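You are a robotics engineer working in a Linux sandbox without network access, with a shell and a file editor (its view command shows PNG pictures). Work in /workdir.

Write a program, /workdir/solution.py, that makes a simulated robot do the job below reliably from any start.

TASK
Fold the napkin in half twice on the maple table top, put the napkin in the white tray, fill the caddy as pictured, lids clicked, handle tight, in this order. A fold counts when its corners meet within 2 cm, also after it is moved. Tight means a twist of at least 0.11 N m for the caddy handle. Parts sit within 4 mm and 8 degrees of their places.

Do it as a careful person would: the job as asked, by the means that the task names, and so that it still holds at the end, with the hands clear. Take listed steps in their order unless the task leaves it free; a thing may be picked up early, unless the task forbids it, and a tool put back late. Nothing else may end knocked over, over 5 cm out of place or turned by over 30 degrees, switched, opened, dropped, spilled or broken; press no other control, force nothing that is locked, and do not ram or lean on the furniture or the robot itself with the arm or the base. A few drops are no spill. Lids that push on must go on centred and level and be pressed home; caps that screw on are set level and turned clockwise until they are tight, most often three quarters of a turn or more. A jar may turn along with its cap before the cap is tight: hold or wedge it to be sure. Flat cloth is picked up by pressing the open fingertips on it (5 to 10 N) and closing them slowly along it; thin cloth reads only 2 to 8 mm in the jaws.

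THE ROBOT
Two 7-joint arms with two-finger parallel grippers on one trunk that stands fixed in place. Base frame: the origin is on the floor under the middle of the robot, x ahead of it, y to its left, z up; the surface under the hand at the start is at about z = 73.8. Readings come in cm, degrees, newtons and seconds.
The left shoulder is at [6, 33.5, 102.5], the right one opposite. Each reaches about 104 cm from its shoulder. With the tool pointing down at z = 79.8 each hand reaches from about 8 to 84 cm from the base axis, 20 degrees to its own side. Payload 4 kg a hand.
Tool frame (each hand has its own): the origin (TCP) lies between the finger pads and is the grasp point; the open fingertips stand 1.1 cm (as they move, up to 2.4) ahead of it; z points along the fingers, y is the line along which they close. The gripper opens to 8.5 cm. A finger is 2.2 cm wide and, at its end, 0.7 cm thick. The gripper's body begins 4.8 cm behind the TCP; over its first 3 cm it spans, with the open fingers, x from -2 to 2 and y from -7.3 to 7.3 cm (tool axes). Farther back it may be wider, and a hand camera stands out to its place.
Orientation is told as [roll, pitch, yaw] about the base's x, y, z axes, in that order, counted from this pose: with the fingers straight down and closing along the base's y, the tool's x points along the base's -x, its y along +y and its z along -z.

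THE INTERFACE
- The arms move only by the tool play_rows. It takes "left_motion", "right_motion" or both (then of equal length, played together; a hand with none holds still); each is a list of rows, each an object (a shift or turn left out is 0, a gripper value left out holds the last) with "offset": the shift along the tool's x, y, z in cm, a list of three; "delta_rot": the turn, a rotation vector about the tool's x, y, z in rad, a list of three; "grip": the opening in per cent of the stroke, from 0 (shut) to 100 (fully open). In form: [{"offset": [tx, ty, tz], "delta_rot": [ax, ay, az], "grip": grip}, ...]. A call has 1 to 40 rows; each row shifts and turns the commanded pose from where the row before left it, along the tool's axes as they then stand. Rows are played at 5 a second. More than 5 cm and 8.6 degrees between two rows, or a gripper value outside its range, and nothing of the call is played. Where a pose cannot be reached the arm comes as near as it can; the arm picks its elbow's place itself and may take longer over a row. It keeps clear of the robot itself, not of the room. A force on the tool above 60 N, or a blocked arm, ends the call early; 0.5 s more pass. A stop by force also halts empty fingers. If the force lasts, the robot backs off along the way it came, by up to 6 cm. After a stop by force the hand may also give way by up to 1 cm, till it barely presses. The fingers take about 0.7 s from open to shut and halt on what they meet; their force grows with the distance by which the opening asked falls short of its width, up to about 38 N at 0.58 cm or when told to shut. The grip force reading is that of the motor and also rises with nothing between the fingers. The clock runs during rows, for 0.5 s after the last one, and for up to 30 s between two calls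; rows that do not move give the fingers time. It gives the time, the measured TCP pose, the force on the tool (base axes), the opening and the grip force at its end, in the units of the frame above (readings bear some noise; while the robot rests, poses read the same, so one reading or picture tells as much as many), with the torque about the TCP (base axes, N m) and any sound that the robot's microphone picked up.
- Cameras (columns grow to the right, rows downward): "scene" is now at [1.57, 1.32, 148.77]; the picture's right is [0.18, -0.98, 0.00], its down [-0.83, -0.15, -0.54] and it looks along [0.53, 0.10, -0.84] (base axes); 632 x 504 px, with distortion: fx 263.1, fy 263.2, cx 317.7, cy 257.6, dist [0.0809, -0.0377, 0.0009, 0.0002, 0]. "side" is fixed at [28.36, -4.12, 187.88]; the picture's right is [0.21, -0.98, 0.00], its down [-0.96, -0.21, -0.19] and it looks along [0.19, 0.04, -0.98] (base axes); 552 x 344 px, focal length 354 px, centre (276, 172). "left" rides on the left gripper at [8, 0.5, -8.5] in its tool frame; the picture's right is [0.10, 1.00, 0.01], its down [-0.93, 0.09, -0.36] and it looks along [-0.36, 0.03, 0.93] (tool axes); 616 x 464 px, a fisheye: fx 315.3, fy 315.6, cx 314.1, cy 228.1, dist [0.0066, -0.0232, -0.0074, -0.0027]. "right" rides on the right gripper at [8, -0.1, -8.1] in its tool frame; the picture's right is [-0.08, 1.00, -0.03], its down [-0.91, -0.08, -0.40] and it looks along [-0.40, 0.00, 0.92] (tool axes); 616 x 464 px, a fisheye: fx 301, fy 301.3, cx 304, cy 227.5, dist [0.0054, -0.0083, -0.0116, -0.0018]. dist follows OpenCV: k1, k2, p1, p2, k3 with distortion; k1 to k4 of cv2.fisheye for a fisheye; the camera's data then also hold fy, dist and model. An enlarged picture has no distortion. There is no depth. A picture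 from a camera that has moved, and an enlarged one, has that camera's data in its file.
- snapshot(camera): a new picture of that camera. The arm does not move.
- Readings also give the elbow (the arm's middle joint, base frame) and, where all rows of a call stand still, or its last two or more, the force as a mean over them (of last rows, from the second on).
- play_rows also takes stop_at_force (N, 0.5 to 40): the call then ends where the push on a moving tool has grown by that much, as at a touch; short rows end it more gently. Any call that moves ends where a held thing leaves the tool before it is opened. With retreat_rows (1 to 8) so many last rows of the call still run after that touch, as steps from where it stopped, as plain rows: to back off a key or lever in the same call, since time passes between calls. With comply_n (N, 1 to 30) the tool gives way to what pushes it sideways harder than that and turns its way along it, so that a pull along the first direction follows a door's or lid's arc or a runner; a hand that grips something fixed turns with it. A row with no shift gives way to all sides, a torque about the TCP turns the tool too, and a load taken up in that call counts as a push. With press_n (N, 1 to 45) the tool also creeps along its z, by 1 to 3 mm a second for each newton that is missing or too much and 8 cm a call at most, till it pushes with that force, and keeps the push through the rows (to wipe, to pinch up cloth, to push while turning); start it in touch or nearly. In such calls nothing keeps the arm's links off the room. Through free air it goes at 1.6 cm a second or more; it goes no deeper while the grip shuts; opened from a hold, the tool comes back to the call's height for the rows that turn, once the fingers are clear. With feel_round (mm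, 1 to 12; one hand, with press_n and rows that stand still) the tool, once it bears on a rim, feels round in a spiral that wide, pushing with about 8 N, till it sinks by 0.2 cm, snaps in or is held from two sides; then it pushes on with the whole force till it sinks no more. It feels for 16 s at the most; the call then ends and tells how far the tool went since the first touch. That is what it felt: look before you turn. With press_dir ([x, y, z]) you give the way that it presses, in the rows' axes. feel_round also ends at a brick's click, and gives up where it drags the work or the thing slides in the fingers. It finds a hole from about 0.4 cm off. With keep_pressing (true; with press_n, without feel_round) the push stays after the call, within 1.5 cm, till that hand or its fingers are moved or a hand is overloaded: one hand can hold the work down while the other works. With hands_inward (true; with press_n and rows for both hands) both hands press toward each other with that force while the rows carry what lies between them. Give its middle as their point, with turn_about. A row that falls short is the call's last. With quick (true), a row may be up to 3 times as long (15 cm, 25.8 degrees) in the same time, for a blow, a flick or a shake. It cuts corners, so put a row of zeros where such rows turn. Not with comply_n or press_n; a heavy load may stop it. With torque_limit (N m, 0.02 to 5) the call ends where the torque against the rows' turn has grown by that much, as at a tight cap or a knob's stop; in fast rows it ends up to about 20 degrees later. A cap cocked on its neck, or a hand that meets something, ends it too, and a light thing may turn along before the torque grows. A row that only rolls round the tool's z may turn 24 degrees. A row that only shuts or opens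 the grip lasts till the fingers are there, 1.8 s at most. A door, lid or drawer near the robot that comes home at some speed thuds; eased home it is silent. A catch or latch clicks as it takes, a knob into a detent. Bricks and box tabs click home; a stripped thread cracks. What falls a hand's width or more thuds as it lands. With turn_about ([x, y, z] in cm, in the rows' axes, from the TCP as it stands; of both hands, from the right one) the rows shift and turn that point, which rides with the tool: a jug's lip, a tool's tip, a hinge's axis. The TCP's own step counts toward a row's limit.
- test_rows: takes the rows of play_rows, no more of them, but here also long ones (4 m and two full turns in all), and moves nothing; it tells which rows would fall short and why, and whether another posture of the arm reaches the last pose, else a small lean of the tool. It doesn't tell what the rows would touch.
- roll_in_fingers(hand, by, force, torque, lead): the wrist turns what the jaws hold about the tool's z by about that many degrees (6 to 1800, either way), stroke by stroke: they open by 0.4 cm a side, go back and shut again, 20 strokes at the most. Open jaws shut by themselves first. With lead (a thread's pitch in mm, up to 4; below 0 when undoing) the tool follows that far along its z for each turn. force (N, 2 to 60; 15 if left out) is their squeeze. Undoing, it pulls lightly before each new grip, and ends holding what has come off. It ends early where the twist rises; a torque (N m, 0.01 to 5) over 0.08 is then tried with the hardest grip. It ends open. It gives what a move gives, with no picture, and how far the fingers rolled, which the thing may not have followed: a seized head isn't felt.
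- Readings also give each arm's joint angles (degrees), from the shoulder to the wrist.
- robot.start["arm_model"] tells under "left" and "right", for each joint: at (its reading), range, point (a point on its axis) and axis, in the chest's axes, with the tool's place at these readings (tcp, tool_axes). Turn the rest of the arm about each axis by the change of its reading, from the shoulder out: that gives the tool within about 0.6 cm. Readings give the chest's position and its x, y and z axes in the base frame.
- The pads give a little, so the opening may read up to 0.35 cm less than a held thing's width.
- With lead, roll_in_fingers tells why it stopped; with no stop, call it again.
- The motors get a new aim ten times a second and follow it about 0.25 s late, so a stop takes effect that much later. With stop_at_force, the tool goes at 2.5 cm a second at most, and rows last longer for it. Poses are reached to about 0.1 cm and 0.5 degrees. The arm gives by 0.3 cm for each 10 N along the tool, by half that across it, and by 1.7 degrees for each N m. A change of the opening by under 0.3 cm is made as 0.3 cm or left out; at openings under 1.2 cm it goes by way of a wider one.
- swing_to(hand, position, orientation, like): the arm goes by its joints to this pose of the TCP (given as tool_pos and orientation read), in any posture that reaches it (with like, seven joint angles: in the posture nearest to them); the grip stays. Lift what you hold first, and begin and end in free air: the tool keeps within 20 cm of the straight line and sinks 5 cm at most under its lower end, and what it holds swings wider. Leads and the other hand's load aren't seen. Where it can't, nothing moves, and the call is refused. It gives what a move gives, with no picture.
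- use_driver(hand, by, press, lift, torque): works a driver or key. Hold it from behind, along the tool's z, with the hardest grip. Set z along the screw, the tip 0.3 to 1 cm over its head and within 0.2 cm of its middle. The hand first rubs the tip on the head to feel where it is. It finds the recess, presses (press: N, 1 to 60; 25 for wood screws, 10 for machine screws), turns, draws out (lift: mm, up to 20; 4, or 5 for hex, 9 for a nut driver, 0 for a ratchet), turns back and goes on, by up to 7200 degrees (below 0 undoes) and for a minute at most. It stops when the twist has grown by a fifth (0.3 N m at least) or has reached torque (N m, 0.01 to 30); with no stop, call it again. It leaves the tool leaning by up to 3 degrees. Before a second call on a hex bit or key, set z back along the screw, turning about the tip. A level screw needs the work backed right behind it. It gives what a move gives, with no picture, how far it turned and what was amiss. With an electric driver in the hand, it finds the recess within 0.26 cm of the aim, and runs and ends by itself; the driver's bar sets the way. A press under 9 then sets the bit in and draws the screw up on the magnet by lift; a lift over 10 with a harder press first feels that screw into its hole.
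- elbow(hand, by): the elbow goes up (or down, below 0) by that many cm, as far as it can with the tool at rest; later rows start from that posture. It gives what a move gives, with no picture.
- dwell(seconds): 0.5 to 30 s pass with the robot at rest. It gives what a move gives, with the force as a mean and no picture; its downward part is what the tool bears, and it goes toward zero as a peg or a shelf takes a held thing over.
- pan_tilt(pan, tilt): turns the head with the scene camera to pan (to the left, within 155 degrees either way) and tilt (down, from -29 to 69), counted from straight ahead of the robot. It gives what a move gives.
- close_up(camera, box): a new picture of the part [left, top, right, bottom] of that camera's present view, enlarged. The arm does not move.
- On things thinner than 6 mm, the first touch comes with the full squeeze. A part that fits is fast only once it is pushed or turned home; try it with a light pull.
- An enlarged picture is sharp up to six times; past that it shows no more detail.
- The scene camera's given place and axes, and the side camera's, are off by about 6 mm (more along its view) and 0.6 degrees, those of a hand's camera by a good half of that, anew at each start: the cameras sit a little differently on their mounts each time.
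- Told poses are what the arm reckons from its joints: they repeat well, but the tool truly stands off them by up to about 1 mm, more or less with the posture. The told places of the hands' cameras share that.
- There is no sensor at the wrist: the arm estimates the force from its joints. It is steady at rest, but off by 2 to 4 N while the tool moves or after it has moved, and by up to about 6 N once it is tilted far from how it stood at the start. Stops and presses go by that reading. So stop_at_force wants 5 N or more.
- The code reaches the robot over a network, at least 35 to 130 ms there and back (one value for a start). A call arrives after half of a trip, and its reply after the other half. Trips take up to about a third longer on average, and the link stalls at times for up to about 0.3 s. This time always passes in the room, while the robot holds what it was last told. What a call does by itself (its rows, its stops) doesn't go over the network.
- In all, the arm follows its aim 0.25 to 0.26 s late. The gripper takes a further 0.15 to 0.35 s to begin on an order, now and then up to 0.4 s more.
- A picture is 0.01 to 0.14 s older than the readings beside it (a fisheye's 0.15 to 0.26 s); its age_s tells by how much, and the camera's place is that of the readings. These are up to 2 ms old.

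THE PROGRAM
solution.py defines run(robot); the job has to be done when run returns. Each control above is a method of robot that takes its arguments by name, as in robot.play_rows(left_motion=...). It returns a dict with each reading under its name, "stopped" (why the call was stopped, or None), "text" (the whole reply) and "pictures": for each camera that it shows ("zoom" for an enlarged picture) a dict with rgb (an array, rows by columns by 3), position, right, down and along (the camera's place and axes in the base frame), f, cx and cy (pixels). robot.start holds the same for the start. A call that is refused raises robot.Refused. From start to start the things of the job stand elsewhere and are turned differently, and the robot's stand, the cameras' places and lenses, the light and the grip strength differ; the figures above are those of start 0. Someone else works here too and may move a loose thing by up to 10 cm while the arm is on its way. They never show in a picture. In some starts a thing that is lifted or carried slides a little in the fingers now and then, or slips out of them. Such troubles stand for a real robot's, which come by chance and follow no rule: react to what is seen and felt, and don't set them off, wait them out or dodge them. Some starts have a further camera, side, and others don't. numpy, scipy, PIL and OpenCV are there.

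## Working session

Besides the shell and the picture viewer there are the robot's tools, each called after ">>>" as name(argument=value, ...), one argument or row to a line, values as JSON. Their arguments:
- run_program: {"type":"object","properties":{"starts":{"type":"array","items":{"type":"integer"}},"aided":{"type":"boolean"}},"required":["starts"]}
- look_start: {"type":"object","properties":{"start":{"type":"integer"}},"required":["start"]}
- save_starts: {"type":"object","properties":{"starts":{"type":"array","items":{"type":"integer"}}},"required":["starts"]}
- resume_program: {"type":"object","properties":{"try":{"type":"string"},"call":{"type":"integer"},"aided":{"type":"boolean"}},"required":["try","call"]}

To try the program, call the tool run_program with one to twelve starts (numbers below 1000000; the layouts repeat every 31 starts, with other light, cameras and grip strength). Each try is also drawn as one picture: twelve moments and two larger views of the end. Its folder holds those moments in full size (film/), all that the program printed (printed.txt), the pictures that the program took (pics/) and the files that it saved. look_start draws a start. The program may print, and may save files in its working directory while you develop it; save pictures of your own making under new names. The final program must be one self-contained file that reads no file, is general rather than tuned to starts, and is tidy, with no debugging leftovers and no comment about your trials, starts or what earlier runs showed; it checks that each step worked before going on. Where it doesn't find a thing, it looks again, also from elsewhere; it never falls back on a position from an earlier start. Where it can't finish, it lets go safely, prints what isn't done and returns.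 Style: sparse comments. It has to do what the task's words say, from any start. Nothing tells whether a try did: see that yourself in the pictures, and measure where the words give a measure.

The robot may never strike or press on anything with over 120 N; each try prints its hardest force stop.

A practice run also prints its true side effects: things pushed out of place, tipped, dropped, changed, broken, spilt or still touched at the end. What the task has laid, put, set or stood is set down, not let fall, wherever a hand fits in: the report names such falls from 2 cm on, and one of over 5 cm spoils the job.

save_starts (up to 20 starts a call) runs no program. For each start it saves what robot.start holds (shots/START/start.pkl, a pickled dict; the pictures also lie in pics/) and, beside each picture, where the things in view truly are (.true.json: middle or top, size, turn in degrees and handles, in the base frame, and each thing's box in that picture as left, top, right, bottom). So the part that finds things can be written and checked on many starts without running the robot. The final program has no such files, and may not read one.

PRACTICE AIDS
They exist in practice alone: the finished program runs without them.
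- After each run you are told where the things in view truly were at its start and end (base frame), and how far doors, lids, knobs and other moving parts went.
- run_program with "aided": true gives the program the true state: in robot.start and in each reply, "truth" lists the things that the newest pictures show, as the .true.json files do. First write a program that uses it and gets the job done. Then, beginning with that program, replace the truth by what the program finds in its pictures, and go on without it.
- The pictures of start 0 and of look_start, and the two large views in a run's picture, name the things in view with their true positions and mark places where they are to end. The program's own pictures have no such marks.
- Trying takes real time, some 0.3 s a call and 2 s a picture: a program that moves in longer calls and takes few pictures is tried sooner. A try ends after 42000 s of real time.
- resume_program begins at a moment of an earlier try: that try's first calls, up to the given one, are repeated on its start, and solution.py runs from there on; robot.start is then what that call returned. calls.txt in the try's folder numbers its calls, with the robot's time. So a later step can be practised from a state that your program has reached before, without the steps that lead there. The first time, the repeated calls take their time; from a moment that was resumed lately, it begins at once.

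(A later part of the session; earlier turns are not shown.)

View /workdir/pics/m.png

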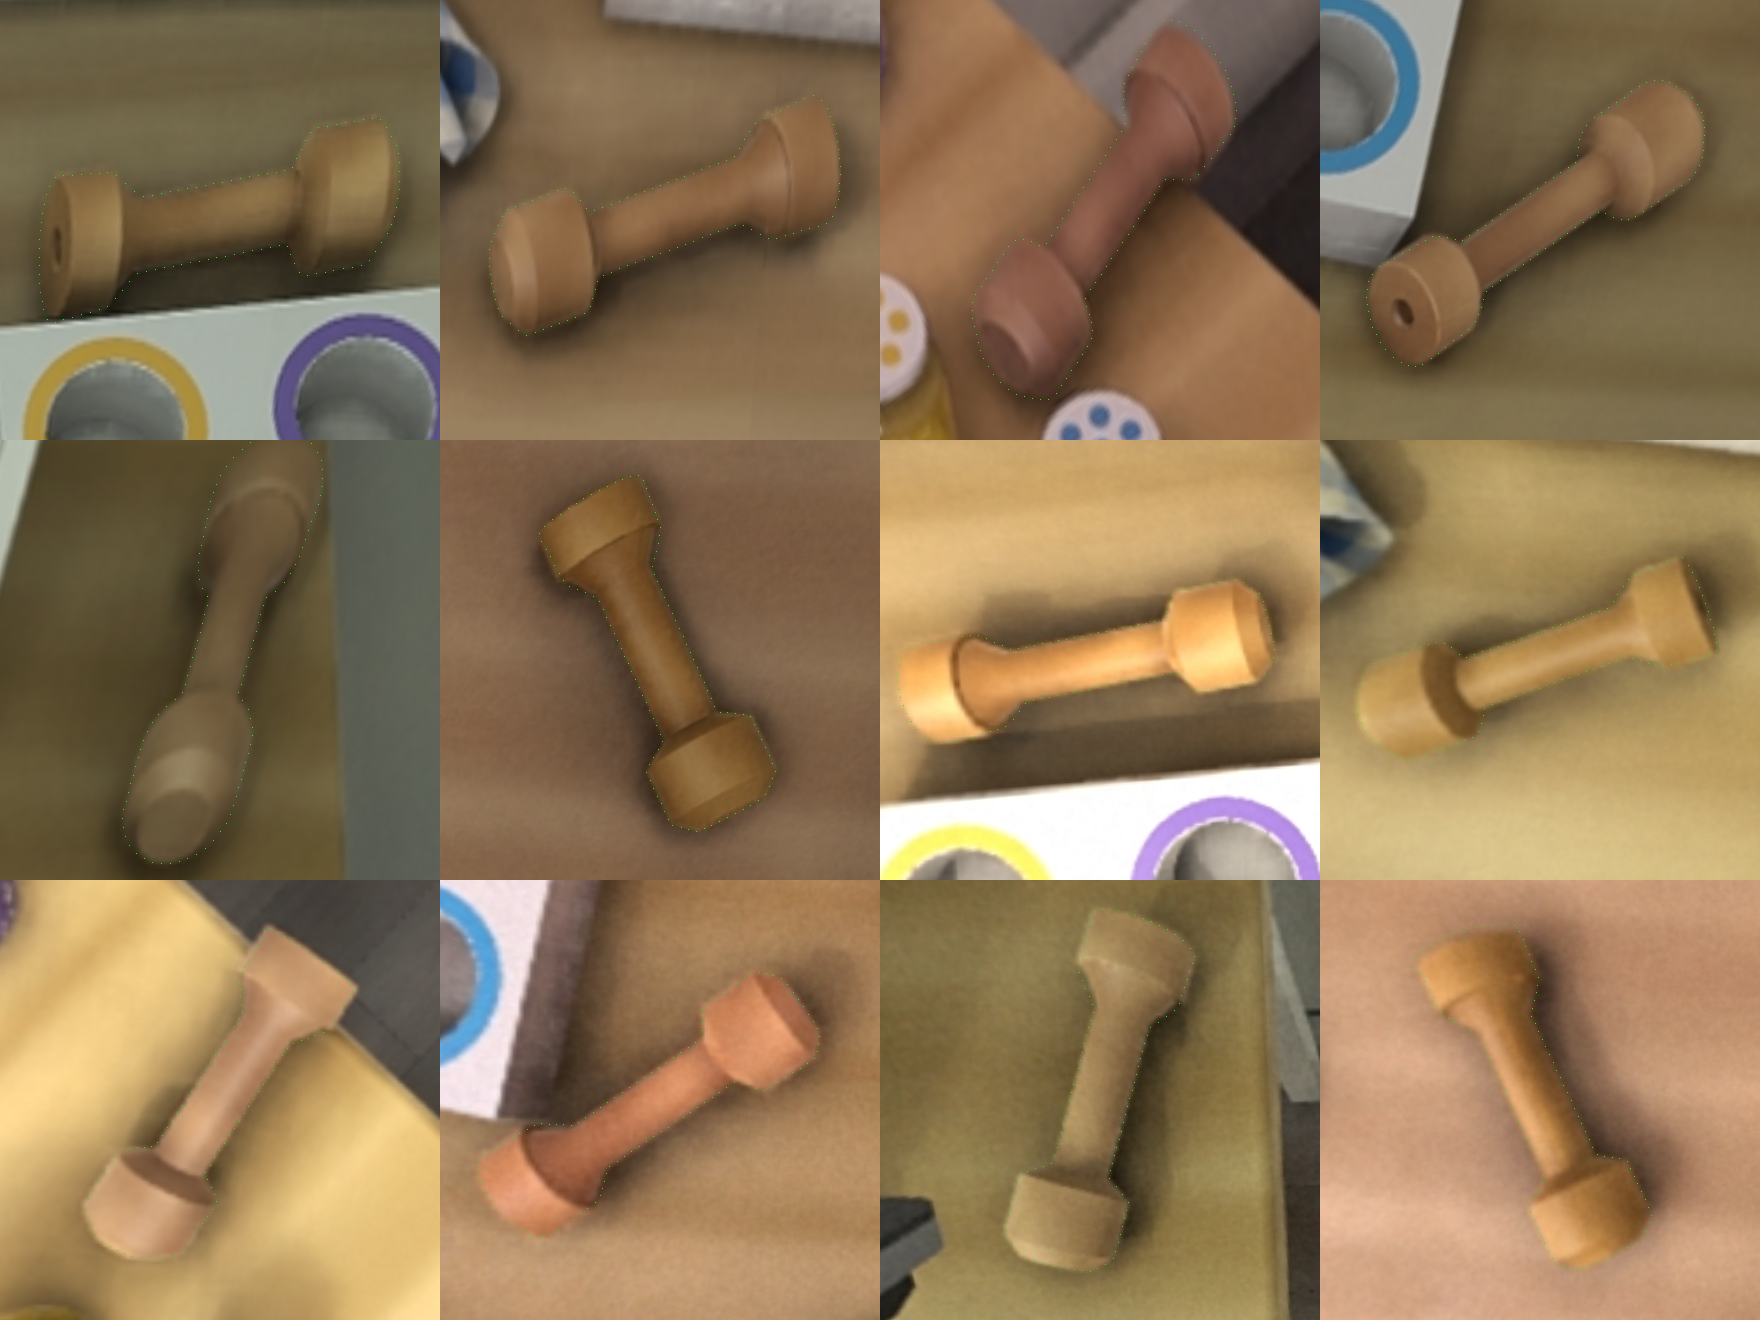

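```bash
cd /workdir && ls && ls src dev runs | head -120 && wc -l src/*.py
```

```text
__pycache__
dev
pics
runs
shots
solution.py
src
start0
dev:
__pycache__
base0.py
brief.sh
c1.py
c2.py
c3.py
c4.py
c5.py
calls.py
cloth0.py
d1.py
devlib.py
e1.py
e10.py
e11.py
e12.py
e13.py
e14.py
e2.py
e3.py
e4.py
e5.py
e6.py
e7.py
e8.py
e9.py
last.sh
lg.sh
mk.sh
mont.py
off.py
p1.py
p2.py
p3.py
p4.py
pv.py
space.py
starts
t1.py
truth.py

runs:
003_start0
004_start0
005_start0
005_start3
006_start0
007_start0
008_start0
009_start0
010_start0
011_start0
012_start0
013_start0
014_start0
015_start0
016_start0
017_start0
018_start0
019_start0
020_start0
021_start0
022_start0
023_start0
024_start0
025_start0
026_start0
027_start19
027_start2
027_start22
027_start23
027_start25
027_start29
028_start0
030_start0
030_start25
030_start7
031_start25

src:
a_geom.py
b_robot.py
c_sight.py
d_find.py
e_site.py
f_parts.py
g_caddy.py
  178 src/a_geom.py
  192 src/b_robot.py
  163 src/c_sight.py
  227 src/d_find.py
  294 src/e_site.py
  197 src/f_parts.py
  242 src/g_caddy.py
 1493 total
```

```bash
cd /workdir && cat src/a_geom.py src/b_robot.py
```

```text
"""Fold the napkin twice, lay it in the tray, then assemble the sprinkle caddy."""
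import collections
import copy
import itertools
import re

import cv2
import numpy as np
from scipy import ndimage, optimize
from scipy.spatial.transform import Rotation

UP = np.array([0., 0., 1.])
TOOL_DOWN = np.diag([-1., 1., -1.])


class Trouble(Exception):
    """A step did not work out."""


def norm(v):
    return float(np.linalg.norm(v))


def unit(v):
    return np.asarray(v, float) / max(norm(v), 1e-9)


def wrap(angle, period=360.):
    return (angle + period / 2) % period - period / 2


def heading(v):
    return float(np.degrees(np.arctan2(v[1], v[0])))


def way(angle):
    return np.array([np.cos(np.radians(angle)), np.sin(np.radians(angle))])


def spun(offset, yaw):
    return offset[0] * way(yaw) + offset[1] * way(yaw + 90)


def perp(v):
    return np.array([-v[1], v[0]])


def at(xy, z):
    return np.array([xy[0], xy[1], z], float)


def turn(axis, angle):
    return Rotation.from_rotvec(unit(axis) * np.radians(angle)).as_matrix()


def rotvec(R):
    return Rotation.from_matrix(R).as_rotvec()


def angle_between(Ra, Rb):
    return float(np.degrees(norm(rotvec(Ra.T @ Rb))))


def tool(yaw, lean=(0., 0.)):
    """Tool axes: turned by yaw, then the fingers swung from straight down toward lean (degrees)."""
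    swing = Rotation.from_rotvec(np.radians(lean) @ [[0, -1, 0], [1, 0, 0]])
    return (swing * Rotation.from_rotvec(np.multiply.outer(np.radians(yaw), UP))).as_matrix() @ TOOL_DOWN


def yaw_and_lean(R):
    lean = unit(R[:2, 2]) * np.degrees(np.arccos(np.clip(-R[2, 2], -1, 1)))
    upright = turn([lean[1], -lean[0], 0.], -norm(lean)) @ R
    return heading(-upright[:, 0]), lean


def tip_reach(gap):
    """How far the fingertips stand ahead of the TCP at this opening."""
    return float(np.interp(gap, [0, 2.1, 3.2, 4.2, 5.3, 6.4, 8.5], [2.35, 2.34, 2.28, 2.18, 1.98, 1.71, 1.05]))


class View:
    """A picture with its camera model."""

    def __init__(self, picture):
        self.rgb = np.ascontiguousarray(picture['rgb'])
        self.eye = np.array(picture['position'], float)
        u, _, vt = np.linalg.svd(np.array([picture['right'], picture['down'], picture['along']], float))
        self.axes = u @ vt
        self.focal = np.array([picture['f'], picture.get('fy', picture['f'])], float)
        self.centre = np.array([picture['cx'], picture['cy']], float) - 0.5
        self.model = picture.get('model')
        self.dist = picture.get('dist')
        self.size = np.array(self.rgb.shape[1::-1])
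        self.white = self.wood = 0j

    def remounted(self, error, frame):
        """The same picture from a camera shifted (cm) and turned (degrees) along the rows of frame."""
        view = copy.copy(self)
        view.eye = self.eye + error[:3] @ frame
        view.axes = self.axes @ Rotation.from_rotvec(np.radians(error[3:]) @ frame).as_matrix().T
        return view

    def _bend(self, theta):
        return theta * (1 + sum(k * theta ** (2 * i + 2) for i, k in enumerate(self.dist)))

    def project(self, points):
        c = (np.asarray(points, float) - self.eye) @ self.axes.T
        if self.model == 'fisheye':
            r = np.maximum(np.hypot(c[..., 0], c[..., 1]), 1e-9)
            theta = np.arctan2(r, c[..., 2])
            xy = c[..., :2] * (np.where(theta < 1.05, self._bend(theta), 9.) / r)[..., None]
        else:
            xy = c[..., :2] / np.maximum(c[..., 2:], 1e-3)
            if self.dist is not None:
                k1, k2, p1, p2, k3 = self.dist
                x, y = xy[..., 0], xy[..., 1]
                r2 = np.minimum(x * x + y * y, 2.4)
                gain = 1 + k1 * r2 + k2 * r2 ** 2 + k3 * r2 ** 3
                xy = np.stack([x * gain + 2 * p1 * x * y + p2 * (r2 + 2 * x * x),
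                               y * gain + p1 * (r2 + 2 * y * y) + 2 * p2 * x * y], -1)
        return xy * self.focal + self.centre

    def rays(self, pixels):
        xy = (np.asarray(pixels, float) - self.centre) / self.focal
        if self.model == 'fisheye':
            r = np.maximum(np.linalg.norm(xy, axis=-1, keepdims=True), 1e-9)
            table = np.linspace(0, 1.15, 300)
            xy = xy / r * np.tan(np.interp(r, self._bend(table), table))
        elif self.dist is not None:
            xy = cv2.undistortPoints(xy.reshape(-1, 1, 2), np.eye(3), np.array(self.dist, float)).reshape(xy.shape)
        d = np.concatenate([xy, np.ones_like(xy[..., :1])], -1) @ self.axes
        return d / np.linalg.norm(d, axis=-1, keepdims=True)

    def on_plane(self, pixels, z):
        d = self.rays(pixels)
        return self.eye[:2] + d[..., :2] * (z - self.eye[2]) / np.minimum(d[..., 2:], -1e-3)

    def sees(self, points, margin=0):
        px = self.project(points)
        return np.all((px >= margin) & (px <= self.size - 1 - margin), axis=-1)

    def sample(self, points):
        """The picture's values at an array of points; zero outside the picture."""
        px = np.clip(self.project(points), -9, 9999).astype(np.float32)
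        flat = px.ndim == 2
        px = px[None] if flat else px
        values = cv2.remap(self.rgb, px[..., 0], px[..., 1], cv2.INTER_LINEAR)
        return values[0] if flat else values


class Plan:
    """A square raster of the table seen from above: columns run along x, rows along y."""

    def __init__(self, middle, half, cell):
        self.cell = cell
        self.n = int(round(2 * half / cell)) + 1
        self.origin = np.asarray(middle, float)[:2] - half
        steps = np.arange(self.n) * cell
        self.xy = np.stack(np.meshgrid(steps, steps), -1) + self.origin

    def points(self, z):
        return np.dstack([self.xy, np.broadcast_to(z, self.xy.shape[:2])])

    def to_xy(self, cells):
        return np.asarray(cells, float) * self.cell + self.origin

    def to_cells(self, xy):
        return (np.asarray(xy, float)[..., :2] - self.origin) / self.cell

    def read(self, raster, xy, outside=0.):
        cells = self.to_cells(xy)
        flat = cells.reshape(-1, 2)
        values = ndimage.map_coordinates(np.asarray(raster, np.float32), flat.T[::-1], order=1, cval=outside)
        return values.reshape(cells.shape[:-1])

    def disc(self, radius):
        k = 2 * max(1, int(round(radius / self.cell))) + 1
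        return cv2.getStructuringElement(cv2.MORPH_ELLIPSE, (k, k))


STROKE = 8.5
WRIST = 30.95
STRETCH = 72.


class Arm:
    """Readings and kinematics of one arm."""

    def __init__(self, bot, name, model):
        self.bot, self.name = bot, name
        self.side = 1 if name == 'left' else -1
        chest = np.array(bot.state['chest position'])
        self.home = np.array(model['at'])
        self.limits = np.array(model['range'])
        self.pivots = np.array(model['point']) + chest
        self.spins = np.array([unit(a) for a in model['axis']])
        self.home_tcp = np.array(model['tcp']) + chest
        self.home_axes = np.array(model['tool_axes']).T
        self.shoulder = at(self.pivots[0], self.pivots[1][2])

    def reading(self, key):
        return np.array(self.bot.state[f'{self.name}_{key}'], float)

    pos = property(lambda self: self.reading('tool_pos'))
    joints = property(lambda self: self.reading('joint angles'))
    force = property(lambda self: self.reading('force'))
    gap = property(lambda self: float(self.reading('finger_gap')))
    tip = property(lambda self: self.pos + self.axes[:, 2] * tip_reach(self.gap))
    other = property(lambda self: self.bot.right if self.side > 0 else self.bot.left)

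    @property
    def axes(self):
        return Rotation.from_euler('xyz', self.reading('orientation'), degrees=True).as_matrix() @ TOOL_DOWN

    def forward(self, joints):
        steps = Rotation.from_rotvec(self.spins * np.radians(joints - self.home)[:, None]).as_matrix()
        R, t, pivots, spins = np.eye(3), np.zeros(3), [], []
        for step, pivot, spin in zip(steps, self.pivots, self.spins):
            pivots.append(R @ pivot + t)
            spins.append(R @ spin)
            R = R @ step
            t = pivots[-1] - R @ pivot
        return R @ self.home_tcp + t, R @ self.home_axes, np.array(pivots), np.array(spins)

    def stretch(self, pos, R):
        return norm(pos - WRIST * R[:, 2] - self.shoulder)

    def bearing(self, pos, R=TOOL_DOWN):
        return heading(at(pos, 0) - WRIST * R[:, 2] - self.shoulder)

    def roll_of(self, pos, R):
        """The wrist's roll at a pose, roughly; its stops lie near +-175 degrees."""
        return wrap(yaw_and_lean(R)[0] - self.bearing(pos, R) - self.side * 174)

    def strain(self, pos, axes, yaws):
        """How awkward each of many poses is for the arm."""
        wrists = pos - WRIST * axes[..., 2] - self.shoulder
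        stretch = np.linalg.norm(wrists, axis=-1)
        roll = np.abs(wrap(yaws - np.degrees(np.arctan2(wrists[..., 1], wrists[..., 0])) - self.side * 174))
        return (5 * np.maximum(0, stretch - 70) + 60 * np.maximum(0, stretch - STRETCH)
                + 8 * np.maximum(0, 32 - stretch) + 2 * np.maximum(0, roll - 130) + 0.03 * roll)

    def within_reach(self, pos, R):
        """The nearest pose on the same level that the arm reaches."""
        wrist = pos - WRIST * R[:, 2] - self.shoulder
        far = norm(wrist[:2])
        return pos - at(unit(wrist[:2]) * max(0., far - np.sqrt(STRETCH ** 2 - wrist[2] ** 2)), 0)

    def path(self, pos, R=None, start=None, speed=4.5, rows=None):
        """Poses on a straight line, the wrist rolling the way round that its stops allow."""
        p0, R0 = start or (self.pos, self.axes)
        pos, R = np.asarray(pos, float), R0 if R is None else R
        (yaw0, lean0), (yaw1, lean1) = yaw_and_lean(R0), yaw_and_lean(R)
        roll0 = self.roll_of(p0, R0)
        if angle_between(R0, self.axes) < 20:
            roll0 += 360 * round((-self.side * self.joints[6] - roll0) / 360)
        swung = wrap(self.bearing(pos, R) - self.bearing(p0, R0))
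        sweep = wrap(yaw1 - yaw0)
        roll1 = roll0 + sweep - swung
        if abs(roll1) > 180 and abs(sweep) > 2:
            sweep -= 360 * np.sign(roll1)
        swing = norm(lean1 - lean0)
        least = int(np.ceil(max(1, norm(pos - p0) / speed, np.hypot(abs(sweep) + 0.4 * swing, swing) / 8)))
        n = max(least, rows or 0)
        return [(p0 + (pos - p0) * s, tool(yaw0 + sweep * s, lean0 + (lean1 - lean0) * s))
                for s in np.arange(1, n + 1) / n]

    def rows(self, poses, gaps=None):
        p0, R0 = self.pos, self.axes
        rows = []
        for i, (p, R) in enumerate(poses):
            rows.append({'offset': (R0.T @ (p - p0)).tolist(), 'delta_rot': rotvec(R0.T @ R).tolist()})
            if gaps is not None:
                rows[-1]['grip'] = float(np.clip(100 * np.broadcast_to(gaps, len(poses))[i] / STROKE, 0, 100))
            p0, R0 = p, R
        return rows

    def play(self, rows, **options):
        return self.bot.play({self: rows}, **options)

    def move(self, pos, R=None, gap=None, speed=4.5, settle=0, **options):
        poses = self.path(pos, R, speed=speed)
        return self.play(self.rows(poses + poses[-1:] * settle, gap), **options)

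    def shift(self, by, **options):
        return self.move(self.pos + by, **options)

    def grip(self, gap):
        return self.play([{'grip': float(np.clip(100 * gap / STROKE, 0, 100))}])

    def swing(self, pos, R, **options):
        angles = Rotation.from_matrix(R @ TOOL_DOWN).as_euler('xyz', degrees=True)
        return self.bot.call('swing_to', hand=self.name, position=np.asarray(pos, float).tolist(),
                             orientation=angles.tolist(), **options)


class Bot:
    """The robot's controls with its latest readings."""

    def __init__(self, robot):
        self.robot = robot
        self.state = dict(robot.start)
        self.left, self.right = self.arms = [Arm(self, n, robot.start['arm_model'][n]) for n in ('left', 'right')]
        self.views = {name: View(p) for name, p in robot.start['pictures'].items()}
        self.mounts = {a.name: (a.axes.T @ (self.views[a.name].eye - a.pos), self.views[a.name].axes @ a.axes)
                       for a in self.arms}
        self.errors = {camera: np.zeros(6) for camera in self.views}
        self.whites = {camera: 0j for camera in self.views}
        self.wood = 0j
        self.clicks = 0

    def call(self, control, **arguments):
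        reply = getattr(self.robot, control)(**arguments)
        self.state.update(reply)
        self.clicks += bool(re.search(r'heard.*(snap|click)', reply.get('text') or ''))
        return reply

    def play(self, motions, **options):
        """Play rows of one or both arms; gives why they were stopped, or None."""
        count = max(len(rows) for rows in motions.values())
        for first in range(0, count, 40):
            parts = {f'{arm.name}_motion': (rows + [{}] * (count - len(rows)))[first:first + 40]
                     for arm, rows in motions.items()}
            stopped = self.call('play_rows', **parts, **options)['stopped']
            if stopped:
                return stopped
        return None

    def move_both(self, goals, speed=4.5, gap=None, **options):
        n = max(len(arm.path(*goal, speed=speed)) for arm, goal in goals.items())
        return self.play({arm: arm.rows(arm.path(*goal, rows=n), gap) for arm, goal in goals.items()}, **options)

    def wait(self, seconds):
        self.call('dwell', seconds=seconds)

    def look(self, camera):
        self.views[camera] = View(self.call('snapshot', camera=camera)['pictures'][camera])
        return self.corrected(camera, self.views[camera])

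    def corrected(self, camera, view):
        view = view.remounted(self.errors[camera], self.lens(camera).axes)
        view.white, view.wood = self.whites[camera], self.wood
        return view

    def lens(self, camera):
        """The camera's present geometry as told, without taking a picture."""
        view = copy.copy(self.views[camera])
        if camera in self.mounts:
            arm = getattr(self, camera)
            view.eye, view.axes = arm.pos + arm.axes @ self.mounts[camera][0], self.mounts[camera][1] @ arm.axes.T
        return view

    def enlarge(self, camera, middle, share):
        size = self.views[camera].size
        half = size * share / 2
        middle = np.clip(middle, half, size - half)
        box = [int(round(v)) for v in (*(middle - half), *(middle + half))]
        return self.corrected(camera, View(self.call('close_up', camera=camera, box=box)['pictures']['zoom']))

    def zoom(self, camera, point, radius):
        lens = self.lens(camera)
        offset = np.asarray(point) - lens.eye
        depth = norm(offset) if camera in self.mounts else (offset @ lens.axes[2]) ** 2 / norm(offset)
        share = np.clip(2 * lens.focal[0] * np.arctan(radius / depth) / lens.size[1], 1 / 6, 0.9)
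        return self.enlarge(camera, lens.project(point), share)

    def panorama(self):
        whole, share = self.look('scene'), 0.27
        middles = np.array(list(itertools.product((-1.5, -0.5, 0.5, 1.5), (0.5, -0.5)))) * 0.88 * share * whole.size
        return stitch(whole, [self.enlarge('scene', whole.centre + middle, share) for middle in middles])
```

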